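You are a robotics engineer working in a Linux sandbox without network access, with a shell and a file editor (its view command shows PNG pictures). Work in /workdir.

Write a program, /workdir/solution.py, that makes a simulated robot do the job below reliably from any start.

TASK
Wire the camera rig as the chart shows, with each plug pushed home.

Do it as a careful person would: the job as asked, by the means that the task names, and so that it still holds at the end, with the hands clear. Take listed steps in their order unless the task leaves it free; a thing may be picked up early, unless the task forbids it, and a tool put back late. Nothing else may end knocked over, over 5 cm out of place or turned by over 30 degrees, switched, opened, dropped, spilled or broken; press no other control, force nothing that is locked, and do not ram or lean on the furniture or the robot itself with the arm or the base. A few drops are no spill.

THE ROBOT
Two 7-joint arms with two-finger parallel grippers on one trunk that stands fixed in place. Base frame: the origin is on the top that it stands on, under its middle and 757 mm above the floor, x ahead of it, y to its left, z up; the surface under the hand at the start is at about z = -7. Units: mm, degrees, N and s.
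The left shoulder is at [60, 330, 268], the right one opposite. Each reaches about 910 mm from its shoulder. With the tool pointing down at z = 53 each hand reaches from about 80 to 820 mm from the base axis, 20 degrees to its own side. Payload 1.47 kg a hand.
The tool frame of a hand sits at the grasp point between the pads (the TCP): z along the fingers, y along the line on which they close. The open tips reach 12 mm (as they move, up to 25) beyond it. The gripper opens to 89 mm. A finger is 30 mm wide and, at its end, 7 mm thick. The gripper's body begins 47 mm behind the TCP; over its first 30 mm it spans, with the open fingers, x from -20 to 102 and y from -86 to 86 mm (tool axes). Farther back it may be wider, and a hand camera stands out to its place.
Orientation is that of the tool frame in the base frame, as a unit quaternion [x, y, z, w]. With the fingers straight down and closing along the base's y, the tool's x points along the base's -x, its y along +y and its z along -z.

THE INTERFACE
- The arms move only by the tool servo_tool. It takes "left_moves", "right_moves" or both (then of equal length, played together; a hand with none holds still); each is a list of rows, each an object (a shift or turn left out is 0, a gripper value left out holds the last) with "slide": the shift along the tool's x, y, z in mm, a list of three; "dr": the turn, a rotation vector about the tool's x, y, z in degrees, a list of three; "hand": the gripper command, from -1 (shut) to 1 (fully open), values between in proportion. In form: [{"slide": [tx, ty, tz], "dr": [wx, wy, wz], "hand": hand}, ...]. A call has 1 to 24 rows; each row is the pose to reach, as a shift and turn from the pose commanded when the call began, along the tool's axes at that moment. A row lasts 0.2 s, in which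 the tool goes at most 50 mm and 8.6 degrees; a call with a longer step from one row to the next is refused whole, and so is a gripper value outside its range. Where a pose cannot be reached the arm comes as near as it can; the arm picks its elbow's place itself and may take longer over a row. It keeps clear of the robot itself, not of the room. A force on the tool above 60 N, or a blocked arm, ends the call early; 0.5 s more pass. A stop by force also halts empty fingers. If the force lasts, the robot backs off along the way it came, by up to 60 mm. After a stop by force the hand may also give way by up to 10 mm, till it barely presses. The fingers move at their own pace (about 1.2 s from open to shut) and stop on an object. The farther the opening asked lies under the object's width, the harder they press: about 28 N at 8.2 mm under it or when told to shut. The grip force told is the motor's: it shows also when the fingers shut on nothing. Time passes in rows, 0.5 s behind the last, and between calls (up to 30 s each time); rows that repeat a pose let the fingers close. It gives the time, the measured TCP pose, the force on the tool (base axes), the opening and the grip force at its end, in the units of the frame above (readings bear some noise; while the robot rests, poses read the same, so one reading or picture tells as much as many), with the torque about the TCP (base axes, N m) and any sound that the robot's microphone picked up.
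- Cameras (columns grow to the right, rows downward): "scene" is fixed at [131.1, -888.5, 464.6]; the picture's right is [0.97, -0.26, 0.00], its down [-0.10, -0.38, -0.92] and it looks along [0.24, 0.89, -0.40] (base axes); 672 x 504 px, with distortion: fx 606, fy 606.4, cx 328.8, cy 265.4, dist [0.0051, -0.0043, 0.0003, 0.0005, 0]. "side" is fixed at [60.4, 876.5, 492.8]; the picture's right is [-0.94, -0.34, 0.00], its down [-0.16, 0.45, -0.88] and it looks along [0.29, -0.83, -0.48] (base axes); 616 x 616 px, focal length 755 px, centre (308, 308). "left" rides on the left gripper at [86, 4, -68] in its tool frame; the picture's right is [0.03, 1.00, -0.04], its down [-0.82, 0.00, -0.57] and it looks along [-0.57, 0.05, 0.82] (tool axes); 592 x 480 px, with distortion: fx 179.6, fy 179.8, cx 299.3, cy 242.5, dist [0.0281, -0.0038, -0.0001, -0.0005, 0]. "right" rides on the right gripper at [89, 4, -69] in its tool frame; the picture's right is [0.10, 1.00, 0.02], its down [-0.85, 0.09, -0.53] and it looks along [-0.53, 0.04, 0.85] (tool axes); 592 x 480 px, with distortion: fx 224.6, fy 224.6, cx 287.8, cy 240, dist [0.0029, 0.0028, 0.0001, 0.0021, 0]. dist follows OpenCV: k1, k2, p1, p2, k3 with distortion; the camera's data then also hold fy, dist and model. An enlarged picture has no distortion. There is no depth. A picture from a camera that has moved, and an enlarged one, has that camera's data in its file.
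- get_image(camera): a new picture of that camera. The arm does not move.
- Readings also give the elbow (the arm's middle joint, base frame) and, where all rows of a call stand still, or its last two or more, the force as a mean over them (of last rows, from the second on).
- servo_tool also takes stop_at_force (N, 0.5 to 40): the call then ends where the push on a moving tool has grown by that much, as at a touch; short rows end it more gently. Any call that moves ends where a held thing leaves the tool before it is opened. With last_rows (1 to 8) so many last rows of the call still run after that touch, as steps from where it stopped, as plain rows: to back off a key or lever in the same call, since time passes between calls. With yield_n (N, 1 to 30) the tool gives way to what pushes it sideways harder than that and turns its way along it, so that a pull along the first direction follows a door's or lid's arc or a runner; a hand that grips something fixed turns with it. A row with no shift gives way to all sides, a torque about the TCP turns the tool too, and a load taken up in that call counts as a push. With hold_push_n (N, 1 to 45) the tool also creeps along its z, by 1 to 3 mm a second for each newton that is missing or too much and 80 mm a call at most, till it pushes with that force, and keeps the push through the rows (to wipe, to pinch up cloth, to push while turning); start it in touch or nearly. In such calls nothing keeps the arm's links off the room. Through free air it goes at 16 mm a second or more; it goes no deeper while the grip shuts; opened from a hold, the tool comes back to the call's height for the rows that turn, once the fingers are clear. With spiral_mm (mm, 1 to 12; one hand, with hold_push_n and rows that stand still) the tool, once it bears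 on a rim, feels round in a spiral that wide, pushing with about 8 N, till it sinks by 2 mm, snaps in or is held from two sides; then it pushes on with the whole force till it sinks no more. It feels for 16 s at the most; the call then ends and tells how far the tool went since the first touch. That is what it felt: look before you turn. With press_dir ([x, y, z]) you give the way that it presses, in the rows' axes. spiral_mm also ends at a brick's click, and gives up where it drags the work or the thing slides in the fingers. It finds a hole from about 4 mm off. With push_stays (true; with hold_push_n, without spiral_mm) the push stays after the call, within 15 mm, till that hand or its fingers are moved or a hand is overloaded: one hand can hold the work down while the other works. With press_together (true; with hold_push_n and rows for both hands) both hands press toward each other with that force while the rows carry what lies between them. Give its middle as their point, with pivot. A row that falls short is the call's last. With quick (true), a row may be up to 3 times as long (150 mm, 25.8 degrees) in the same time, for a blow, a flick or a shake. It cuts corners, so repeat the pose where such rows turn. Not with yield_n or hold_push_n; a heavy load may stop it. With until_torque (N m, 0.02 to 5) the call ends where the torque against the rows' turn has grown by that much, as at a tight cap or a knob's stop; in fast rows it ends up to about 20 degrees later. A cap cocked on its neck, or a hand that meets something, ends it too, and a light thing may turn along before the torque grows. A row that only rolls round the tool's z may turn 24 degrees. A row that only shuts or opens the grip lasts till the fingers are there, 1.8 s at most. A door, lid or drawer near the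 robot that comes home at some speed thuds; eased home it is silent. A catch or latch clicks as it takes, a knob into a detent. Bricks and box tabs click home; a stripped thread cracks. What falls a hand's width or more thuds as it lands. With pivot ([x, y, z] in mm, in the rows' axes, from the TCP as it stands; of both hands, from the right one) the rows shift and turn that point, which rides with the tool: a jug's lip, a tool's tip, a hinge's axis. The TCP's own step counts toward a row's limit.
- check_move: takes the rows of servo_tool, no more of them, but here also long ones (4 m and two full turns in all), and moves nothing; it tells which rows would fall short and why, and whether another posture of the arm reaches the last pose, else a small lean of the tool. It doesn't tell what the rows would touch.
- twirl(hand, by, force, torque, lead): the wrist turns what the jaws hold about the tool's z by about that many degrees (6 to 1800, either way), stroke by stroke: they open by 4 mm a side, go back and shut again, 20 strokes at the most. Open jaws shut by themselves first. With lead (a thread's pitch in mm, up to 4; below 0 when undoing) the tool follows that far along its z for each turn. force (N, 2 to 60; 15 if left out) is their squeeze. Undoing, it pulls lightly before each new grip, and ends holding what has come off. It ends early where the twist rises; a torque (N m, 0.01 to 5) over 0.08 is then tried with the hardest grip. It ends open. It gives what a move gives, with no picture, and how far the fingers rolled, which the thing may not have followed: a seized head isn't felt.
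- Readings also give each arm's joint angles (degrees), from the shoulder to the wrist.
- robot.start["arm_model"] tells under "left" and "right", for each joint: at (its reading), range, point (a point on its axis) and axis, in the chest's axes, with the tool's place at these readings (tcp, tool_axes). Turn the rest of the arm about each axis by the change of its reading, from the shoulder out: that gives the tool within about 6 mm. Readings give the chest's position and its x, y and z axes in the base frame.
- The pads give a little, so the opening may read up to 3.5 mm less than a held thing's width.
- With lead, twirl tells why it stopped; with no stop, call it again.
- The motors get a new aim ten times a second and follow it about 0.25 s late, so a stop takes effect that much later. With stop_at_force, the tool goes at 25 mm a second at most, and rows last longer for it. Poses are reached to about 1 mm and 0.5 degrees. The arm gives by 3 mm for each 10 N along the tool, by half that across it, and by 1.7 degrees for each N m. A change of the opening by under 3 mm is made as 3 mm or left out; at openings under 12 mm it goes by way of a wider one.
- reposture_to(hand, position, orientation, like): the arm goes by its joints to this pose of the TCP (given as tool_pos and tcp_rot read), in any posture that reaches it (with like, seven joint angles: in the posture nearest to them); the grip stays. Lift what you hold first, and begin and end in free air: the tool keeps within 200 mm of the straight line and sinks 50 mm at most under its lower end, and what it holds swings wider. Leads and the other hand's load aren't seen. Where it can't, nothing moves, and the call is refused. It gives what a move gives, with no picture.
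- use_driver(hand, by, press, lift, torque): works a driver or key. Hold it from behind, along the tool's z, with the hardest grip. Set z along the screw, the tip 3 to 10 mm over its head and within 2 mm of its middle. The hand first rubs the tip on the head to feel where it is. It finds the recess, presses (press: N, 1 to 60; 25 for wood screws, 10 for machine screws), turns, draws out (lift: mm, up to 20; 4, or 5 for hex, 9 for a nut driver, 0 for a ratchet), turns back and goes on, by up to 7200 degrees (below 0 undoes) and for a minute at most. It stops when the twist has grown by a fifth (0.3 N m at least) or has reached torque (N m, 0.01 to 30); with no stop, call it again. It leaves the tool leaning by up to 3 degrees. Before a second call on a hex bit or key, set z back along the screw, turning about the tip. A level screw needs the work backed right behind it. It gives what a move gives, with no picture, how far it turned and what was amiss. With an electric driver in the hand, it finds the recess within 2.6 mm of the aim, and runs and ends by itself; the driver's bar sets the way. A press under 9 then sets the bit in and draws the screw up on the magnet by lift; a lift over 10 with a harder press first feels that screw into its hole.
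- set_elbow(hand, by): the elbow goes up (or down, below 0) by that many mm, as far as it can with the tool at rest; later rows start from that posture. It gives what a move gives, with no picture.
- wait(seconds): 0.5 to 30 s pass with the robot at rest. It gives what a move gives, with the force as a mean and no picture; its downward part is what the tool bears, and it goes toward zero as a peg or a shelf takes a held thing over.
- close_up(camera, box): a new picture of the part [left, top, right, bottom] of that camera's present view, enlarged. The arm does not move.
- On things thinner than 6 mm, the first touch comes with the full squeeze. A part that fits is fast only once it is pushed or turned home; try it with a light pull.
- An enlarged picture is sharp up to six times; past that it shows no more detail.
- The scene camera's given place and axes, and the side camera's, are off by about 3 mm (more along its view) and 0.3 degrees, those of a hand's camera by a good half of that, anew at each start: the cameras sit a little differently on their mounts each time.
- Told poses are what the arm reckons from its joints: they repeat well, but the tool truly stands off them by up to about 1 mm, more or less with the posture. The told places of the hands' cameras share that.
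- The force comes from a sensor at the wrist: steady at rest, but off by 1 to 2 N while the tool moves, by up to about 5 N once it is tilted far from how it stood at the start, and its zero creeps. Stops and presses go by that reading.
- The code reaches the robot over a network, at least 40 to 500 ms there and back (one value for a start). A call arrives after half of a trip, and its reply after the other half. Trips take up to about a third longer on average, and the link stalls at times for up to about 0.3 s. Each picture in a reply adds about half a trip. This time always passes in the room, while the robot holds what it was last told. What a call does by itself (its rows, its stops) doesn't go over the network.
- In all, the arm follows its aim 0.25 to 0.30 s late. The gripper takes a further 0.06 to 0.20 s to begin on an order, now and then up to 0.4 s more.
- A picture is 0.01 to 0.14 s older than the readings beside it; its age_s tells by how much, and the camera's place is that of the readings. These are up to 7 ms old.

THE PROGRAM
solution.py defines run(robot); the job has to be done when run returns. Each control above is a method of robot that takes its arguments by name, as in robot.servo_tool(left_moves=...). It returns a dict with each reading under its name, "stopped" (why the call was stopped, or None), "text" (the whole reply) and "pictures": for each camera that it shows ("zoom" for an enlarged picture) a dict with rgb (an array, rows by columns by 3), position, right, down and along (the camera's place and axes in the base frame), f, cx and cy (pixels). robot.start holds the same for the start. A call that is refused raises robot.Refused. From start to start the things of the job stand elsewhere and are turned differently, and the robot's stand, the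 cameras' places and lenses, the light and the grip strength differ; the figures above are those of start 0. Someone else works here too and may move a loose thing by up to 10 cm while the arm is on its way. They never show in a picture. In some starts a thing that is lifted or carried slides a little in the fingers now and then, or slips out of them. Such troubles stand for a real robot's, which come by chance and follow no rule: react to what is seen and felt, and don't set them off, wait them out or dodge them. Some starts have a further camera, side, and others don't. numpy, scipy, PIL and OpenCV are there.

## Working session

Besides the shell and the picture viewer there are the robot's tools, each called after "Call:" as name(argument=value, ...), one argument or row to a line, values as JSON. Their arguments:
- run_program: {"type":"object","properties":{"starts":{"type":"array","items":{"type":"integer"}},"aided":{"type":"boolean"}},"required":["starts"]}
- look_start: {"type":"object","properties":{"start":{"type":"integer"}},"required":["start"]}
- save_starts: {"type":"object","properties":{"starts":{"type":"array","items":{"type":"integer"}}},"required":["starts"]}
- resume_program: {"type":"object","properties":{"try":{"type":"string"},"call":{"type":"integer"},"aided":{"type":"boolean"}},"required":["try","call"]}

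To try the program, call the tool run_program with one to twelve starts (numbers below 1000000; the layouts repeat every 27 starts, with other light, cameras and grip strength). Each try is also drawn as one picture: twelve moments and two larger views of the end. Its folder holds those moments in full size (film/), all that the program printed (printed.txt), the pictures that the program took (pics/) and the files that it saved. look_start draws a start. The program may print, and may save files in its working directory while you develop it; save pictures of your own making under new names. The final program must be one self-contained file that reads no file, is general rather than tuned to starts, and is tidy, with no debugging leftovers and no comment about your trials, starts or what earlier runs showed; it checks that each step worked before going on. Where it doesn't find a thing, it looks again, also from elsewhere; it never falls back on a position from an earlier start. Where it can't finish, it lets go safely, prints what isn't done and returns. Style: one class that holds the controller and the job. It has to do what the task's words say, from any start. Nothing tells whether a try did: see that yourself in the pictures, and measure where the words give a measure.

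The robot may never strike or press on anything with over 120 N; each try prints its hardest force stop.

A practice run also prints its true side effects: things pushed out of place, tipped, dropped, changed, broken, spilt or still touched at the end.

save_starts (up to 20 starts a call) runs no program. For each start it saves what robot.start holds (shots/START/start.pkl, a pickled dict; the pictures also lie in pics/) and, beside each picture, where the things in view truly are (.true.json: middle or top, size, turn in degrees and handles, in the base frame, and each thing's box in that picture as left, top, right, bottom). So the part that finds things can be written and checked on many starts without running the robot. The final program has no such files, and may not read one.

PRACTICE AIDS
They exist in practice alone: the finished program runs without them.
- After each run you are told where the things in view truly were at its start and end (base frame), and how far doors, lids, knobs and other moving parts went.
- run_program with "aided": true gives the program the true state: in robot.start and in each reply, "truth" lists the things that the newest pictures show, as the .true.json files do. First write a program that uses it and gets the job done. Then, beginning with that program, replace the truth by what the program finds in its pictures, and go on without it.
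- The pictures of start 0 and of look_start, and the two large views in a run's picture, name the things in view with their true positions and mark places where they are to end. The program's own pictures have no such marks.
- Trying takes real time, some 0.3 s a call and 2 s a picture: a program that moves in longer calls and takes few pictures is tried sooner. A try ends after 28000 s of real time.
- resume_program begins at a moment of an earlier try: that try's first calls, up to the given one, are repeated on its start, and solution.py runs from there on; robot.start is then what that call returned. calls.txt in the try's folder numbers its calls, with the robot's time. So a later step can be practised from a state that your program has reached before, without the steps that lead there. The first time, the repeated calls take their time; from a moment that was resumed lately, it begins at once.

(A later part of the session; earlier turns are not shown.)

```bash
cd /workdir && cat src/a_vision.py
```

```text
"""Wires the camera rig: six leads, each from its device to its socket on the controller.

The hand cameras find the rig, its sockets and the loose plugs. Each plug is taken from above,
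measured in the fingers, felt into its socket and pushed till it snaps; then it is looked at.
Lengths are in mm, angles in degrees and forces in N. The rig's frame has its origin on the mat
under the middle of the controller's face, x into the rig and y to the left. A pose is
(x, y, z, yaw, pitch, roll); a level hand has its fingers down and its camera behind them, and a
hand's yaw counts the whole turns of its wrist.
"""

from contextlib import suppress
from itertools import combinations, permutations, product
from types import SimpleNamespace as Record

import cv2
import numpy as np
from scipy import ndimage
from scipy.optimize import least_squares
from scipy.spatial.transform import Rotation

# The robot.
HANDS = ("left", "right")
SIDE = {"left": 1, "right": -1}
OTHER = {"left": "right", "right": "left"}
SHOULDER = {"left": np.array([60.0, 330.0]), "right": np.array([60.0, -330.0])}
FINGERS_DOWN = np.diag([-1.0, 1.0, -1.0])
FULL_OPENING = 89.0
TIP_REACH = 25.0
FINGER_WIDTH, FINGER_THICKNESS = 31.0, 7.0
UP = np.array([0.0, 0.0, 1.0])

# The parts at their nominal size; all of them share one scale, which is measured.
BODY_LENGTH, BOOT_LENGTH, BODY_HEIGHT = 32.0, 10.3, 12.5
CORD, CORD_LENGTH = 4.0, 400.0
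JACK = Record(round=True, width=12.6, pin=29.2, hole=(7.1, 7.1))
USB = Record(round=False, width=18.0, pin=9.0, hole=(12.75, 5.25))
BARREL = Record(round=True, width=12.6, pin=9.5, hole=(6.25, 6.25))
NETWORK = Record(round=False, width=18.0, pin=13.0, hole=(12.45, 8.75))
SMALL_JACK = Record(round=True, width=12.6, pin=13.5, hole=(4.25, 4.25))
PLUGS = {"red": JACK, "blue": USB, "black": BARREL, "green": NETWORK, "white": USB, "yellow": SMALL_JACK}
# Against the mat: the hue, how far that may be off, and the strength.
TINTS = {"red": (13, 26, 1.0), "yellow": (72, 18, 1.1), "green": (126, 22, 0.72), "blue": (235, 34, 0.48)}
GREY_HUE = 32.0

# The rig from left to right, which is the chart from top to bottom.
SOCKET_KINDS = (JACK, USB, BARREL, NETWORK, USB, SMALL_JACK)
DEVICE_NAMES = ("STOP BUTTON", "CAMERA A", "POWER", "NETWORK", "CAMERA B", "LOAD CELL")
PORT_NAMES = ("STOP", "USB 1", "DC IN", "LAN", "USB 2", "FORCE")
DEVICE_PLACES = np.array([390.0, 295.0, 200.0, -200.0, -295.0, -390.0])
PORT_PLACES = np.array([105.0, 63.0, 21.0, -21.0, -63.0, -105.0])
SOCKET_HEIGHT = 33.0

# The way of working.
REACH = (200.0, 690.0)  # from the shoulder, with the fingers straight down
ARM_ROOM, TRUNK_ROOM = 150.0, 125.0  # from the other shoulder, and from the robot's middle
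WOUND_UP, ELBOW_OUT = (100, 75, 100), (45, -65, -55)  # angles of an arm's three upper joints
ELBOW_HEIGHT = 520.0  # at which an upper arm leans well off the upright
TWIST = (-35.0, 385.0)  # of the hand, outward from the line from the shoulder
GRIP_BACK = 9.0  # of the fingers' middle behind the body's middle
GRIP_HEIGHT, CARRY_HEIGHT, HOVER_HEIGHT, FREE_HEIGHT = 26.0, 80.0, 150.0, 230.0  # of the TCP over the mat
LEAN = -20.0  # the pitch of a hand that works near the robot's foot
SAG = 0.5  # of a hand that feels its way ahead
NO_PLACE = 2000.0  # the cost of finding no place for a plug
WIDE_OPENING = 38.0  # for letting go on the mat
TOUCH_FORCE, DRAG_FORCE, SNAG_FORCE, PUSH_FORCE = 4.0, 6.0, 10.0, 48.0
CORD_STEP = 5.0  # between the points of a traced cord


# ---------------------------------------------------------------------------------- geometry

def turn(yaw, pitch=0.0, roll=0.0):
    """Axes with x toward the heading yaw, the nose up by pitch and the left side up by roll."""
    return Rotation.from_euler("ZYX", np.stack([yaw, -pitch, roll], -1), degrees=True).as_matrix()


def angles(axes):
    return Rotation.from_matrix(axes).as_euler("ZYX", degrees=True) * [1, -1, 1]


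def make_pose(place, yaw, pitch=0.0, roll=0.0):
    return np.r_[place, yaw, pitch, roll].astype(float)


def shifted(pose, ahead=0.0, left=0.0, up=0.0):
    return pose + np.r_[turn(pose[3]) @ [ahead, left, up], 0, 0, 0]


def at_height(pose, z):
    return np.r_[pose[:2], z, pose[3:]]


def flat(pose):
    """A pose as seen from above: (x, y, heading)."""
    return pose[[0, 1, 3]]


def distance(one, other):
    """The distance between two points or poses, as seen from above."""
    return float(np.linalg.norm(one[:2] - other[:2]))


def heading(vector):
    return float(np.degrees(np.arctan2(vector[1], vector[0])))


def wrap(angle, middle=0.0):
    return (angle - middle + 180.0) % 360.0 - 180.0 + middle


def ramp(value, zero, one):
    return np.clip((value - zero) / (one - zero), 0.0, 1.0)


def lattice(*axes):
    """Every combination of the values given for each axis, as rows."""
    return np.stack(np.meshgrid(*axes, indexing="ij"), -1).reshape(-1, len(axes)).astype(float)


def span(reach, step):
    return np.arange(-reach, reach + step / 2, step)


def intersect(rays):
    """The point nearest to rays that are given as (origin, point on the ray)."""
    matrix, vector = np.zeros((3, 3)), np.zeros(3)
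    for origin, point in rays:
        way = (point - origin) / np.linalg.norm(point - origin)
        across = np.eye(3) - np.outer(way, way)
        matrix += across
        vector += across @ origin
    return np.linalg.solve(matrix, vector)


# ----------------------------------------------------------------------------------- cameras

def make_view(picture, tcp, tool):
    """A hand camera's picture with its lens, its pose and the tool's pose."""
    return Record(
        rgb=np.asarray(picture["rgb"]),
        position=np.array(picture["position"], float),
        axes=np.array([picture["right"], picture["down"], picture["along"]], float),
        focal=np.array([picture["f"], picture.get("fy", picture["f"])], float),
        centre=np.array([picture["cx"], picture["cy"]], float),
        dist=np.array(picture.get("dist", np.zeros(5)), float),
        tcp=tcp,
        tool=tool,
    )


def remount(view, error):
    """The view with its camera shifted and turned by six numbers in the tool's axes."""
    fixed = Record(**vars(view))
    fixed.position = view.position + view.tool @ error[:3]
    fixed.axes = view.axes @ Rotation.from_rotvec(view.tool @ error[3:], degrees=True).as_matrix().T
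    return fixed


def project(view, points):
    local = (np.asarray(points, float) - view.position) @ view.axes.T
    flat = np.clip(local[..., :2] / np.maximum(local[..., 2:], 1e-3), -2.2, 2.2)
    if view.dist.any():
        k1, k2, p1, p2, k3 = view.dist
        x, y = flat[..., 0], flat[..., 1]
        r = np.minimum(x * x + y * y, 5.0)
        gain = 1 + r * (k1 + r * (k2 + r * k3))
        flat = np.stack([x * gain + 2 * p1 * x * y + p2 * (r + 2 * x * x),
                         y * gain + p1 * (r + 2 * y * y) + 2 * p2 * x * y], -1)
    return flat * view.focal + view.centre


def read(image, pixels):
    """The values of a one-channel image at (column, row) positions."""
    return ndimage.map_coordinates(image, [pixels[..., 1], pixels[..., 0]], order=1, mode="nearest")


def rectify(view, points):
    """The colours at a grid of points, and which of the points show above the finger tips."""
    pixels = project(view, points).astype(np.float32)
    height, width = view.rgb.shape[:2]
    seen = np.all((pixels > 1) & (pixels < [width - 2, height - 2]), axis=-1)
    rays = (points - view.position) @ view.tool
    eye = (view.position - view.tcp) @ view.tool
    seen &= rays[..., 0] * (TIP_REACH + 2 - eye[2]) > (FINGER_WIDTH / 2 + 2 - eye[0]) * rays[..., 2]
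    return cv2.remap(view.rgb.astype(np.float32), pixels[..., 0], pixels[..., 1], cv2.INTER_LINEAR), seen


def mount_error(view, opening):
    """How far the camera is off its given pose, from the open fingers' outline; None if unclear."""
    edges = []
    for side in (-1, 1):
        pad = side * opening / 2
        edges += [([15.0, pad + side * 7.1, z], [0, side, 0], [0, 0, 1]) for z in np.linspace(-3, 7, 8)]
        edges += [([15.0, pad + side * y, 9.66], [0, 0, 1], [0, 1, 0]) for y in np.linspace(3.6, 6, 5)]
        edges += [([x, pad, 10.65], [0, -side, 0], [1, 0, 0]) for x in np.linspace(-9, 9, 10)]
        edges += [([-15.47, pad, z], [0, -side, 0], [0, 0, 1]) for z in np.linspace(-14, 4, 8)]
    points, outward, along = (np.array(part, float) @ view.tool.T for part in zip(*edges))
    points += view.tcp
    light = cv2.GaussianBlur(view.rgb.astype(np.float32).mean(-1) + 20, (0, 0), 0.7)

    shifts = lattice(*[span(6.75, 0.75)] * 3)
    moved = points - (shifts @ view.tool.T)[:, None]
    ratio = read(light, project(view, moved + 0.8 * outward)) / read(light, project(view, moved - 0.8 * outward))
    error = np.r_[shifts[np.minimum(np.log(ratio), 0.7).mean(1).argmax()], 0, 0, 0]

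    def misfit(trial, found, normal):
        off = ((project(remount(view, trial), points) - found) * normal).sum(1)
        return np.r_[off / 0.4, trial[:3] / 2.0, trial[3:] / 0.2]

    for reach in (1.5, 0.8):
        fixed, steps = remount(view, error), span(reach, 0.05)
        profiles = read(light, project(fixed, points[:, None] + steps[:, None] * outward[:, None]))
        slope = ndimage.gaussian_filter1d(profiles, 3, axis=1, order=1, mode="nearest")
        found = project(fixed, points + steps[slope.argmax(1), None] * outward)
        normal = (project(fixed, points + along) - project(fixed, points))[:, ::-1] * [1, -1]
        normal /= np.linalg.norm(normal, axis=1, keepdims=True)
        fit = least_squares(misfit, error, loss="soft_l1", args=(found, normal))
        error = fit.x
    return error if np.percentile(np.abs(fit.fun[:-6]), 70) < 1.5 else None


# ------------------------------------------------------------------------------------ the rig

def rough_rig(views):
    """Finds the dark controller between two pale devices from above: (score, face's middle, yaw)."""
    step, best = 3.0, (-np.inf, None, None)
    ahead, left = np.meshgrid(np.arange(270, 750, step), np.arange(-620, 620, step), indexing="ij")

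    def patch(image, depth, offset, half_depth, half_width):
        mean = cv2.blur(image, (int(2 * half_width / step) | 1, int(2 * half_depth / step) | 1))
        return np.roll(mean, (-round(depth / step), -round(offset / step)), (0, 1))

    for yaw in span(24, 1.0):
        points = np.stack([ahead, left, np.full_like(ahead, 63.0)], -1) @ turn(yaw).T
        total, count = np.zeros(ahead.shape, np.float32), np.zeros(ahead.shape, np.float32)
        for view in views:
            colours, seen = rectify(view, points)
            light = np.log(colours.mean(-1) + 5)
            total += (light - np.median(light[seen])) * seen
            count += seen
        light = total / np.maximum(count, 1)
        score = 0.3 * (patch(light, -35, 0, 10, 130) + patch(light, 85, 0, 10, 130)) - patch(light, 33, 0, 33, 128)
        for place in DEVICE_PLACES[2:4]:
            score += 0.3 * patch(light, 35, place, 35, 37) - 0.1 * patch(light, 85, place, 10, 37)
        score, points = score[15:-35, 90:-90], points[15:-35, 90:-90]
        at = np.unravel_index(score.argmax(), score.shape)
        if score[at] > best[0]:
            best = (float(score[at]), points[at] * [1, 1, 0], float(yaw))
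    return best


def chart_colours(view, strip):
    """The leads' colours in the chart's rows, from a strip of points down its middle; None if unclear."""
    colours, _ = rectify(view, strip)
    r, g, b = np.log((colours + 8.0) / (np.median(colours, axis=(0, 1)) + 8.0)).mean(1).T
    tints = ndimage.gaussian_filter1d([r - 2 * g + b, g - np.maximum(r, b), b - np.maximum(r, g)], 2)
    red, green, blue = tints.argmax(1)
    if tints.max(1).min() < 0.15 or green <= red:
        return None
    row = round(3 * (blue - red) / (green - red))
    upper, lower = ("blue", "white") if row == 1 else ("white", "blue")
    return ("red", upper, "black", "green", lower, "yellow") if row in (1, 4) else None


def socket_match(view, middle, axes, kind, dark_face, reach, step):
    """How well a socket's hole and rim match at each place on the face within reach (across, up)."""
    margin = [int((size / 2 + 3.6) / step) for size in kind.hole]
    y, z = np.meshgrid(*[np.arange(-n, n + 1) * step for n in margin])
    if kind.round:
        outside = np.hypot(y, z) - kind.hole[0] / 2
    else:
        outside = np.maximum(np.abs(y) - kind.hole[0] / 2, np.abs(z) - kind.hole[1] / 2)
    rim, face = (0.5 + 0.5 * np.tanh((outside - edge) / 0.35) for edge in (0.0, 0.7))
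    y, z = np.meshgrid(*[np.arange(-n - round(r / step), n + round(r / step) + 1) * step
                         for n, r in zip(margin, reach)])
    colours, _ = rectify(view, middle + np.stack([0 * y, y, z], -1) @ axes.T)
    image, pattern = (colours.mean(-1), rim - 0.85 * face) if dark_face else (colours.max(-1), rim + 0.15 * face)
    return cv2.matchTemplate(image, pattern.astype(np.float32), cv2.TM_CCOEFF_NORMED)


def find_socket(view, guess, axes, kind, dark_face, reach):
    """The socket's middle on the face through guess, and how well it matches. axes bear the scale."""
    step = 0.1 if reach < 5 else 0.2
    match = socket_match(view, guess, axes, kind, dark_face, (reach, reach), step)
    row, column = np.unravel_index(match.argmax(), match.shape)
    offset = np.array([0, column - match.shape[1] // 2, row - match.shape[0] // 2]) * step
    return guess + axes @ offset, float(match.max())


def find_port_row(view, middle, axes):
    """Rough places of the controller's six sockets on a face that is only roughly known."""
    step = 0.4
    matches = [cv2.dilate(socket_match(view, middle, axes, kind, True, (160, 36), step), np.ones((5, 5)))
               for kind in SOCKET_KINDS]
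    best, places = -np.inf, None
    for stretch, slant in lattice(1 + span(0.14, 0.01), span(0.05, 0.01)):
        offsets = np.outer(PORT_PLACES, [0, stretch, slant])
        total = sum(np.roll(match, (-round(z / step), -round(y / step)), (0, 1))
                    for match, (_, y, z) in zip(matches, offsets))
        if total.max() > best:
            best = total.max()
            row, column = np.unravel_index(total.argmax(), total.shape)
            places = offsets + np.array([0, column - total.shape[1] // 2, row - total.shape[0] // 2]) * step
    return middle + places @ axes.T


def fit_ports(views, origin, yaw):
    """Triangulates the controller's sockets: their places, the rig's yaw and scale; None if unclear."""
    scale = 1.0
    guesses = [find_port_row(view, origin + SOCKET_HEIGHT * UP, turn(yaw)) for view in views]
    for _ in range(3):
        found = [[find_socket(view, place, turn(yaw) * scale, kind, True, 3.0)
                  for place, kind in zip(places, SOCKET_KINDS)] for view, places in zip(views, guesses)]
        points = np.array([intersect([(view.position, row[k][0]) for view, row in zip(views, found)])
                           for k in range(len(SOCKET_KINDS))])
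        middle = points.mean(0)
        line = PORT_PLACES @ (points - middle) / (PORT_PLACES @ PORT_PLACES)
        scale, yaw = float(np.linalg.norm(line)), heading(line) - 90.0
        guesses = [middle + np.outer(PORT_PLACES, line)] * len(views)
    quality = np.median([match for row in found for _, match in row])
    if quality < 0.6 or np.abs(points - guesses[0]).max() > 1.0 or abs(scale - 1) > 0.1:
        return None
    return Record(places=guesses[0], yaw=yaw, scale=scale)


def fit_device_socket(views, guess, axes, kind):
    """Triangulates a device's socket near guess, on a pale or a dark face; None if unclear."""
    found = max(([find_socket(view, guess, axes, kind, dark, 11.0) for view in views] for dark in (False, True)),
                key=lambda found: sum(match for _, match in found))
    place = intersect([(view.position, point) for view, (point, _) in zip(views, found)])
    return place if min(match for _, match in found) > 0.45 and np.linalg.norm(place - guess) < 10 else None


# ---------------------------------------------------------------------------------- the leads

def colour_shares(rgb, mat):
    """For each lead, a number that is 0 for the mat, in shade too, and 1 for the lead's colour."""
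    r, g, b = np.moveaxis(np.log((rgb + 8.0) / (mat + 8.0)), -1, 0)
    light, strength, hue = (r + g + b) / 3, np.hypot(r - g, g - b), np.degrees(np.arctan2(g - b, r - g))
    shares = {colour: ramp(strength / full, 0.3, 0.65) * ramp(np.abs(wrap(hue - middle)), off + 12, off)
              for colour, (middle, off, full) in TINTS.items()}
    off_grey = strength * np.abs(np.sin(np.radians(hue - GREY_HUE)))
    grey = ramp(r - b, 0.07, 0.16) * ramp(strength, 0.55, 0.42) * ramp(off_grey, 0.23, 0.15)
    dark = ramp(r - b, -0.02, 0.06) * ramp(strength, 0.5, 0.38) * ramp(light, -0.55, -0.8)
    shares["white"] = grey * ramp(light, -0.05, 0.2)
    shares["black"] = np.maximum(grey * ramp(light, -0.2, -0.5), dark)
    return shares


def mat_extent(colours, seen, step):
    """Which cells of a view from above lie within the edges of the mat."""
    logs = np.log(cv2.blur(colours, (5, 5)) + 8.0)
    blueness = logs[..., 2] - logs[..., 0]
    like_mat = seen & (np.abs(blueness - np.median(blueness[seen][::7])) < 0.1)
    solid = cv2.findNonZero(cv2.morphologyEx(like_mat.astype(np.uint8), cv2.MORPH_OPEN, np.ones([int(8 / step)] * 2)))
    hull = cv2.fillConvexPoly(np.zeros(seen.shape, np.uint8), cv2.convexHull(solid), 1)
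    return seen & (cv2.erode(hull | ~seen, np.ones((3, 3))) > 0)


def make_plan(views, origin, yaw, depth, across, step, is_mat):
    """A view from straight above of the level through origin, with each lead's share of each cell."""
    x, y = np.meshgrid(np.arange(*depth, step), np.arange(*across, step))
    points = origin + np.stack([x, y, 0 * x], -1) @ turn(yaw).T
    plan = Record(corner=points[0, 0], axes=turn(yaw), step=step, points=points, eye=views[0].position,
                  shares={colour: np.zeros(x.shape, np.float32) for colour in PLUGS})
    on_mat = is_mat(points)
    for view in views:
        colours, seen = rectify(view, points)
        seen &= on_mat
        if seen.sum() * step ** 2 < 2500:
            continue
        seen = mat_extent(colours, seen, step)
        colours[~seen] = np.median(colours[seen][::7], axis=0)
        small = cv2.resize(colours, None, fx=step / 3, fy=step / 3, interpolation=cv2.INTER_AREA)
        small = cv2.medianBlur(np.pad(small, ((20, 20), (20, 20), (0, 0)), "reflect").astype(np.uint8), 41)
        mat = cv2.resize(cv2.blur(small.astype(np.float32), (5, 5))[20:-20, 20:-20], x.shape[::-1])
        for colour, share in colour_shares(cv2.GaussianBlur(colours, (0, 0), 0.7), mat).items():
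            plan.shares[colour][seen] = share[seen]
    plan.ridges = {colour: cv2.GaussianBlur(share, (0, 0), 1.0 / step) for colour, share in plan.shares.items()}
    plan.leads = np.max(list(plan.ridges.values()), axis=0)
    return plan


def cells(plan, points):
    """(column, row) in a plan of points in the base frame."""
    return (points[..., :2] - plan.corner[:2]) @ plan.axes[:2, :2] / plan.step


def placed(poses, outline):
    """The points of an outline (ahead, left) at a pose (x, y, heading), or at each of many."""
    angle = np.radians(poses[..., 2:3])
    cos, sin = np.cos(angle), np.sin(angle)
    return np.stack([poses[..., 0:1] + cos * outline[:, 0] - sin * outline[:, 1],
                     poses[..., 1:2] + sin * outline[:, 0] + cos * outline[:, 1]], -1)


def erase(image, plan, pose, back, front, half_width):
    """Clears a rectangle at a pose (x, y, heading) in an image of the plan."""
    corners = np.array([[back, -half_width], [back, half_width], [front, half_width], [front, -half_width]])
    cv2.fillConvexPoly(image, cells(plan, placed(pose, corners)).round().astype(np.int32), 0)


def plug_pattern(kind, scale):
    """Points round a plug's middle, and weights that add up to about 1.3 where it lies."""
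    half, side = BODY_LENGTH / 2, kind.width / 2
    parts = [
        (lattice(np.linspace(1 - half, half - 1, 11), np.linspace(0.9 - side, side - 0.9, 5)), 1.0),
        (lattice(-half - np.arange(2, 21, 2), [-1, 1]), 0.35),
        (lattice(np.linspace(2 - half, half - 2, 8), [-side - 1.5, side + 1.5]), -0.3),
        (lattice(-half - np.array([4, 7, 10]), [-5.2, 5.2]), -0.25),
        (lattice(half + np.array([1.5, 3.5, 7, 12, 17]), [-4, -1.3, 1.3, 4]), -0.4),
    ]
    weights = np.concatenate([np.full(len(points), weight / len(points)) for points, weight in parts])
    return np.concatenate([points for points, _ in parts]) * scale, weights


def find_plugs(plan, colour, scale):
    """The plugs of that colour in a plan, best first, each with its body's middle and its heading."""
    share, kind, plugs = plan.shares[colour].copy(), PLUGS[colour], []
    outline, weights = plug_pattern(kind, scale)

    def scores(poses):
        return read(share, cells(plan, placed(poses, outline))) @ weights

    stride = max(1, round(2.0 / plan.step))
    for _ in range(4):
        bulk = cv2.GaussianBlur(share, (0, 0), 5.0 / plan.step)[::stride, ::stride].ravel()
        thickest = np.argsort(-bulk)[:600]
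        seeds = plan.points[::stride, ::stride].reshape(-1, 3)[thickest[bulk[thickest] > 0.5], :2]
        if not len(seeds):
            break
        trials = np.concatenate([np.c_[seeds, np.full(len(seeds), angle)] for angle in range(0, 360, 10)])
        pose = trials[scores(trials).argmax()]
        for step in (1.0, 0.5, 0.25):
            trials = pose + lattice(span(2 * step, step), span(2 * step, step), span(6 * step, 2 * step))
            fits = scores(trials)
            pose = trials[fits > fits.max() - 0.004].mean(0)
        if fits.max() < 0.75:
            break
        erase(share, plan, pose, -BODY_LENGTH / 2 - 2, BODY_LENGTH / 2 + 2, kind.width / 2 + 0.5)
        erase(share, plan, pose, -BODY_LENGTH / 2 - BOOT_LENGTH - 4, 0, 4.5)
        plugs.append(Record(colour=colour, pose=make_pose([*pose[:2], plan.corner[2]], wrap(pose[2])),
                            score=float(fits.max()), plan=plan))
    return sorted(plugs, key=lambda plug: -plug.score)


def plug_parts(kind, scale):
    """Points that span a plug's body, boot, pin and first bit of cord, round the body's middle."""
    bearings = np.radians(np.arange(7.5, 360, 15))
    circle = np.c_[np.cos(bearings), np.sin(bearings)]

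    def ring(x, size, is_round):
        half = np.broadcast_to(size, 2) / 2
        radius = half[0] if is_round else 1.0
        return np.c_[np.full(len(circle), x), circle * radius + np.sign(circle) * (half - radius)]

    end, body, pin = BODY_LENGTH / 2, np.array([kind.width, BODY_HEIGHT]), np.array(kind.hole) - 0.75
    parts = [
        [ring(side * (end - back), body - 2 + 2 * back, kind.round) for side in (-1, 1) for back in (0, 1)],
        [ring(-end, 7.9, True), ring(-end - BOOT_LENGTH, 5.2, True)],
        [ring(end + kind.pin - back, pin - (back == 0) * 1.5 * kind.round, kind.round) for back in (0, 1, kind.pin)],
        [ring(-end, CORD, True), ring(-end - 3 * BOOT_LENGTH, CORD, True)],
    ]
    return [np.concatenate(rings) * scale for rings in parts]


def plug_outline(view, kind, scale, middle, axes):
    """Points of a plug, in its own frame, that make its outline in a view, and their outward ways."""
    hulls, points, normals = [], [], []
    for part in plug_parts(kind, scale):
        pixels = project(view, middle + part @ axes.T).astype(np.float32)
        order = cv2.convexHull(pixels, returnPoints=False)[:, 0]
        hulls.append((part[np.r_[order, order[0]]], pixels[np.r_[order, order[0]]]))
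    per_mm = view.focal[0] / ((middle - view.position) @ view.axes[2])
    body, boot, pin, cord = hulls
    for (corners, pixels), covers in ((body, [boot, cord]), (boot, [body, cord]), (pin, [body])):
        run = np.r_[0, np.cumsum(np.linalg.norm(np.diff(pixels, axis=0), axis=1))]
        for at in np.arange(0.1, run[-1], 0.8 * per_mm):
            k = np.searchsorted(run, at) - 1
            part, way = (at - run[k]) / (run[k + 1] - run[k]), pixels[k + 1] - pixels[k]
            normal = np.array([way[1], -way[0]]) / np.linalg.norm(way) * per_mm
            outside = (pixels[k] + part * way + 0.7 * normal).tolist()
            if all(cv2.pointPolygonTest(other, outside, False) < 0 for _, other in covers):
                points.append(corners[k] + part * (corners[k + 1] - corners[k]))
                normals.append(normal)
    return np.array(points), np.array(normals)


def edge_meter(view, middle, axes):
    """A function that tells how strong a thing's edges are at pixels of a view, to the mat or to anything."""
    logs = np.log(cv2.GaussianBlur(view.rgb.astype(np.float32), (0, 0), 1.0) + 8.0)
    images = [logs.mean(-1), 2 * (logs[..., 0] - logs[..., 1]), 2 * (logs[..., 1] - logs[..., 2])]
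    behind = project(view, middle + lattice(np.arange(-55, -18, 3), span(40, 3), [0]) @ axes.T)
    light = read(images[0], behind)
    images = [image - np.median(read(image, behind)[light >= np.percentile(light, 25)]) for image in images]
    solid = np.maximum(ramp(np.hypot(*images[1:]), 0.1, 0.36), ramp(images[0], -0.8, -1.2))

    def contrast(at, outward, reach, to_mat):
        step = sum((read(image, at + reach * outward) - read(image, at - reach * outward)) ** 2 for image in images)
        inside, outside = read(solid, at - 0.8 * outward), read(solid, at + 0.8 * outward)
        return np.sqrt(step) * ramp(inside - outside * to_mat, 0.1, 0.45)

    return contrast


def fit_plug(views, kind, scale, guess, trials, doubt, held=False):
    """Fits a plug's outline to the edges in the views; the sides of a held plug don't count.

    trials are rough changes of the guessed pose to start from, in its own axes; doubt is how far
    each of the six may well be off. Gives the pose, the change and the share of the outline seen.
    """
    base = turn(*guess[3:])
    meters = [edge_meter(view, guess[:3], base) for view in views]

    def moved(change):
        return guess[:3] + change[..., :3] @ base.T, base @ turn(*change[..., 3:].T)

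    def outline(view, change):
        points, normals = plug_outline(view, kind, scale, *moved(change))
        shank = np.abs(points[:, 0] / scale - (BODY_LENGTH + kind.pin) / 2) < kind.pin / 2 - 3
        keep = ~(held & (shank | (np.abs(points[:, 1]) > kind.width / 2 * scale - 1.2)))
        return points[keep], normals[keep], np.abs(points[keep, 0] / scale - BODY_LENGTH / 2) > 1.1

    def pixels(view, points, change):
        middle, axes = moved(change)
        return project(view, middle[..., None, :] + points @ np.swapaxes(axes, -1, -2))

    def misfit(change, edges):
        offs = [((pixels(edge.view, edge.points, change) - edge.found) * edge.normals).sum(1)
                / (edge.normals ** 2).sum(1) for edge in edges]
        return np.concatenate([edge.weight * np.arctan(off / 0.5) for edge, off in zip(edges, offs)] + [change / doubt])

    rough = -0.003 * ((trials / doubt) ** 2).sum(1)
    for view, contrast in zip(views, meters):
        points, normals, to_mat = (part[::2] for part in outline(view, trials.mean(0)))
        rough += ramp(contrast(pixels(view, points, trials), normals, 0.7, to_mat), 0.1, 0.4).mean(1)
    change = trials[rough.argmax()]
    for reach in (1.5, 1.0, 0.6):
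        edges, steps = [], span(reach, 0.05)
        for view, contrast in zip(views, meters):
            points, normals, to_mat = outline(view, change)
            lines = pixels(view, points, change)[:, None] + steps[:, None] * normals[:, None]
            profiles = ndimage.gaussian_filter1d(contrast(lines, normals[:, None], 0.3, to_mat[:, None]), 2, axis=1)
            best = profiles.argmax(1)
            edges.append(Record(view=view, points=points, normals=normals, found=lines[np.arange(len(best)), best],
                                weight=ramp(profiles.max(1), 0.08, 0.25), near=np.abs(steps[best]) < 0.5))
        change = least_squares(misfit, change, args=(edges,), max_nfev=15).x
    middle, axes = moved(change)
    return Record(pose=make_pose(middle, *angles(axes)), change=change,
                  seen=float(np.mean([(edge.weight * edge.near).mean() for edge in edges])))
```

```bash
cd /workdir && cat src/b_plan.py
```

```text
def fit_loose_plug(views, kind, scale, guess):
    """The pose of a plug that may lie raised, tilted or rolled, from one view behind and one beside it."""
    level = fit_plug(views[:1], kind, scale, guess, lattice(span(9, 1), span(3, 1), [0], span(6, 2), [0], [0]),
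                     np.array([5, 3, 0.1, 5, 0.1, 0.1]))
    to_eye = (views[0].position - level.pose[:3]) @ turn(level.pose[3])
    fits = []
    for roll in (0,) if kind.round else (0, 30, -30, 60, -60, 90):
        trials = lattice(span(1.5, 1.5), span(2.4, 1.2), np.arange(0, 22, 3), [0], span(30, 6), [roll])
        trials[:, :2] += np.outer(trials[:, 2], to_eye[:2] / to_eye[2])
        fits.append(fit_plug(views, kind, scale, level.pose, trials, np.array([15, 8, 10, 5, 15, 60])))
        if fits[-1].seen > 0.75:
            break
    return max(fits, key=lambda fit: fit.seen - 0.03 * (abs(fit.pose[5]) > 20))


def follow(plan, colour, start, length):
    """Poses (x, y, heading) along a cord, backward from a start and under other leads, as far as it shows."""
    bends, behind = span(24, 3.0), lattice(-CORD_STEP * np.arange(0.5, 4.1, 0.5), [0])
    path, lost, shown = [start], 0, 1
    while len(path) * CORD_STEP < length and lost < 4:
        trials = path[-1] + lattice([0], [0], bends)
        own, any_lead = (read(image, cells(plan, placed(trials, behind))) @ np.linspace(0.22, 0.03, len(behind))
                         for image in (plan.ridges[colour], plan.leads))
        best = (own + 0.35 * (any_lead - own) * (own.max() < 0.4) - 0.002 * np.abs(bends)).argmax()
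        path.append(np.r_[placed(trials[best], behind)[1], trials[best, 2]])
        if own[best] > 0.2:
            lost, shown = 0, len(path)
        else:
            lost += 0.3 if any_lead[best] > 0.5 else 1
    return np.array(path[:shown])


def trace_cord(plug):
    """Poses (x, y, heading toward the plug) along the half of a cord that is next to a plug."""
    start = shifted(on_plan(plug.plan, plug.pose), -BODY_LENGTH / 2 - BOOT_LENGTH)
    return follow(plug.plan, plug.colour, flat(start), CORD_LENGTH / 2)


def cord_ends(plan, colour):
    """The two ends of the longest run of a cord in a plan, as stand-ins for plugs that don't show."""
    ridge, longest, about = plan.ridges[colour], [], [0, 0, 180]
    seeds = plan.points[ridge > 0.7][:, :2]
    for seed in seeds[::len(seeds) // 30 + 1]:
        trials = np.r_[seed, 0] + lattice([0], [0], np.arange(0, 180, 6))
        start = trials[read(ridge, cells(plan, placed(trials, lattice(span(14, 2), [0])))).sum(1).argmax()]
        run = np.vstack([follow(plan, colour, start + about, CORD_LENGTH)[:0:-1] - about,
                         follow(plan, colour, start, CORD_LENGTH)])
        longest = max(longest, run, key=len)
    runs = (longest, longest[::-1] + about) if len(longest) > 15 else ()
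    return [Record(colour=colour, pose=make_pose([*run[0, :2], plan.corner[2]], wrap(run[0, 2])), score=0.0,
                   plan=plan, cord=run[5:45]) for run in runs]


def buried(plug):
    """How far behind a plug's middle its lead runs under other ones."""
    plan, pose = plug.plan, on_plan(plug.plan, plug.pose)
    others = np.max([share for colour, share in plan.shares.items() if colour != plug.colour], axis=0)
    hidden = cv2.blur(others - plan.shares[plug.colour], [int(2.5 / plan.step)] * 2)
    body = np.arange(2 - BODY_LENGTH / 2, BODY_LENGTH / 2 + BOOT_LENGTH, 2.0)
    half_widths = np.where(body < BODY_LENGTH / 2 - 1, PLUGS[plug.colour].width / 2 - 2.5, 0)
    points = [placed(flat(pose), lattice([-back], np.linspace(-half, half, 5)))
              for back, half in zip(body, half_widths)]
    points += list(placed(plug.cord[:28], lattice(span(2, 1), [0])))
    behind = np.r_[body, BODY_LENGTH / 2 + BOOT_LENGTH + CORD_STEP * np.arange(len(points) - len(body))]
    return behind[read(hidden, cells(plan, np.array(points))).max(1) > 0.3]


def is_overlaid(plug):
    """Whether another lead lies over a plug where the fingers would take it."""
    return np.count_nonzero(np.abs(buried(plug) - GRIP_BACK) < FINGER_WIDTH / 2 + 2) > 0


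def find_cord(plan, colour, guess):
    """The stretch of a cord (x, y, heading) that lies nearest to a guess; None if there is none."""
    offsets = lattice(span(12, 0.5), span(20, 4))
    trials = np.c_[placed(guess, offsets[:, :1] * [0, 1]), guess[2] + offsets[:, 1]]
    support = read(plan.shares[colour], cells(plan, placed(trials, lattice(span(14, 2), span(2, 1))))).mean(1)
    best = (support - np.abs(offsets) @ [0.01, 0.002]).argmax()
    return trials[best] if support[best] > 0.45 else None


def on_plan(plan, pose):
    """The pose at which a thing shows in a plan, if it stands higher than the plan's level."""
    ray = pose[:3] - plan.eye
    return make_pose(plan.eye + ray * (plan.corner[2] - plan.eye[2]) / ray[2], pose[3])


def is_left_end(plug, other):
    """Whether a plug is the left one once its lead is laid as a plain U that opens toward the rig."""
    mine, theirs = (cord[:26][-1] for cord in (plug.cord, other.cord))
    chord = heading(theirs - mine)
    return mine[2] - theirs[2] + wrap(chord - mine[2] - 180) + wrap(theirs[2] - chord) > 0


# ----------------------------------------------------------------------------------- planning

def near_hand(place):
    return "left" if place[1] > 0 else "right"


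def stretch(hand, pose):
    return float(np.linalg.norm(pose[:2] - SHOULDER[hand]))


def strain(hand, pose):
    """0 for a pose that the arm takes with ease, growing to 1 at the limits of its reach and twist."""
    twist = SIDE[hand] * (pose[3] - heading(pose[:2] - SHOULDER[hand]))
    lean = pose[4] * np.cos(np.radians(twist))
    radius = stretch(hand, pose) - lean * (5.0 if lean > 0 else 2.5)
    return max(0.0, 1 - min((twist - TWIST[0]) / 25, (TWIST[1] - twist) / 25,
                            (radius - REACH[0]) / 25, (REACH[1] - radius) / 120,
                            (stretch(OTHER[hand], pose) - ARM_ROOM) / 35, (np.hypot(*pose[:2]) - TRUNK_ROOM) / 25))


def wound(pose, like):
    """The pose with so many whole turns added that its yaw comes nearest to like."""
    return np.r_[pose[:3], wrap(pose[3], like), pose[4:]]


def holds(pose):
    """Each hand that can take a pose, with the pose as that hand's wrist would be wound."""
    ways = [(hand, wound(pose, SIDE[hand] * like)) for hand in HANDS for like in (0, 360)]
    return [(hand, way) for hand, way in ways if strain(hand, way) <= 1]


def waypoints(hand, start, goal, pace):
    """Poses from start to goal, a row apart, on a line that bends round the shoulder."""
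    way = goal - start
    count = int(max(np.linalg.norm(way[:3]) / pace, np.linalg.norm(way[3:]) / 7.0)) + 1
    poses = start + np.outer(np.arange(1, count + 1) / count, way)
    least = min(stretch(hand, start), stretch(hand, goal), REACH[0] + 30)
    for pose in poses:
        pose[:2] = SHOULDER[hand] + (pose[:2] - SHOULDER[hand]) * np.clip(least / stretch(hand, pose), 1, 1.3)
    return list(poses)


def hand_outline(pose, opening):
    """Points on the underside of the fingers, the gripper and its camera at a pose."""
    half, edge = opening / 2, FINGER_WIDTH / 2
    levels = [(-edge, edge, half + FINGER_THICKNESS, 0), (-edge, edge, half + 12, 15), (-edge, edge, half + 20, 30),
              (-edge, edge, 48, 45), (-edge, edge, 64, 60), (-22, 22, 52, 72), (-38, 38, 52, 105),
              (0, 62, 18, 98), (-112, 0, 22, 88)]
    points = np.concatenate([lattice(np.linspace(back, front, 5), np.linspace(-side, side, 7), [height - TIP_REACH])
                             for back, front, side, height in levels])
    return pose[:3] + points @ turn(*pose[3:]).T


def clutter(plan, plug, cord=()):
    """An image of the plan that is 1 on all leads, but for one plug and the given poses of its cord."""
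    own, kind = plan.shares[plug.colour].copy(), PLUGS[plug.colour]
    pose, end = flat(on_plan(plan, plug.pose)), BODY_LENGTH / 2 + 3
    erase(own, plan, pose, -end, end, kind.width / 2 + 1.5)
    erase(own, plan, pose, -end - BOOT_LENGTH, 0, 5.0)
    for stretch_of_cord in cord:
        erase(own, plan, stretch_of_cord, -4, 4, CORD / 2 + 1.2)
    others = np.max([share for colour, share in plan.shares.items() if colour != plug.colour], axis=0)
    erase(others, plan, pose, end - 5, end + kind.pin, kind.hole[0] / 2 + 1.0)
    return np.maximum(own, cv2.morphologyEx(others, cv2.MORPH_OPEN, np.ones([int(2.5 / plan.step)] * 2)))


def covered(image, plan, poses, back, front, sides, step=1.0):
    """The area that is set in an image of the plan, within a rectangle at each of the poses."""
    points = lattice(np.arange(back, front + 0.1, step), np.arange(min(sides), max(sides) + 0.1, step))
    return step * step * read(image, cells(plan, placed(poses, points))).sum(-1)


def landings(plan, plug, cord, grip, width, wary):
    """Ways to put the open fingers down at a grip, or to slide them to a plug, as (pose, opening), best first.

    They keep off other plugs and the plug's own cord; if wary, off other cords too.
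    """
    strangers = clutter(plan, plug, cord)
    own, block = clutter(plan, plug) - strangers, np.ones([int(7 / plan.step)] * 2)
    bulk = cv2.blur(cv2.dilate(cv2.morphologyEx(strangers, cv2.MORPH_OPEN, block), block), block.shape)
    obstacles, ways, reach = bulk + strangers * (1.0 if wary else 0.15), [], FINGER_WIDTH / 2 + 2
    for ahead, *gaps in lattice(np.arange(-55, 46, 5) if width > 2 * CORD else [0], [2.0, 4.5], [2.0, 4.5]):
        pose = flat(shifted(grip, ahead, TIP_REACH * np.sin(np.radians(grip[5]))))
        inner = width / 2 + np.array(gaps)
        cost = max(0.8 * ahead, -0.3 * ahead) + 12 * (ahead != 0) + 2 * (9 - sum(gaps))
        cost += covered(strangers, plan, pose, -reach, reach, inner * [1, -1]) * (1.0 if wary else 0.3)
        for sides in (inner[:, None] + [-1, FINGER_THICKNESS + 1]) * [[1], [-1]]:
            cost += covered(obstacles, plan, pose, -reach, reach, sides)
            cost += covered(own, plan, pose, -reach, max(0, -ahead), sides)
        ways.append((cost, shifted(grip, ahead, (gaps[0] - gaps[1]) / 2), inner.sum()))
    return [way[1:] for way in sorted(ways, key=lambda way: way[0])]


def hanging_loop(ends, ahead):
    """About where a lead comes to lie that is plugged in at both ends, as points seen from above."""
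    sag = 290 - 0.5 * np.linalg.norm(ends[0] - ends[1])
    t = np.linspace(0, 1, 60)[:, None]
    loop = ends[0] + (ends[1] - ends[0]) * t * t * (3 - 2 * t) - ahead * (42 + 3 * sag * t * (1 - t))
    return np.vstack([ends[0], loop, ends[1]])[:, :2]


def pinned(plug, colour):
    """1 if a plug's cord runs under the lead of that colour, 0 if it doesn't."""
    along = cells(plug.plan, placed(plug.cord, lattice(span(2, 1), [0])))
    hidden = read(plug.plan.shares[colour], along) * (1 - read(plug.plan.shares[plug.colour], along))
    return ramp(hidden.sum(), 1.5, 3.5)


def harm(loop, plugs, others):
    """How much it covers, sweeps and drags another lead if a lead is first brought from plugs to loop."""
    swept = cv2.convexHull(np.vstack([loop] + [plug.cord[:, :2] for plug in plugs]).astype(np.float32))
    cost = 0.0
    for other in others:
        depths = np.array([cv2.pointPolygonTest(swept, point[:2].tolist(), True) for point in other.cord])
        inside, clearance = ramp(depths, -25, 10), np.linalg.norm(loop - other.pose[:2], axis=1).min()
        cost += 0.5 * inside[0] + 0.3 * inside.mean() + ramp(clearance, 50, 15)
    if plugs and others:
        way = distance(np.vstack([plug.cord for plug in plugs]).mean(0), loop.mean(0))
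        cost += max(pinned(plug, others[0].colour) for plug in plugs) * max(0.7, way / 40 - 3)
    return cost


def lead_order(loops, plugs):
    """The order of the leads in which the earlier ones upset the later ones least; slack ones first."""
    costs = {(first, later): harm(loops[first], plugs[first], plugs[later])
             + np.linalg.norm(loops[first][0] - loops[first][-1]) / 300 for first, later in permutations(loops, 2)}
    return min(permutations(loops), key=lambda order: sum(costs[pair] for pair in combinations(order, 2)))
```

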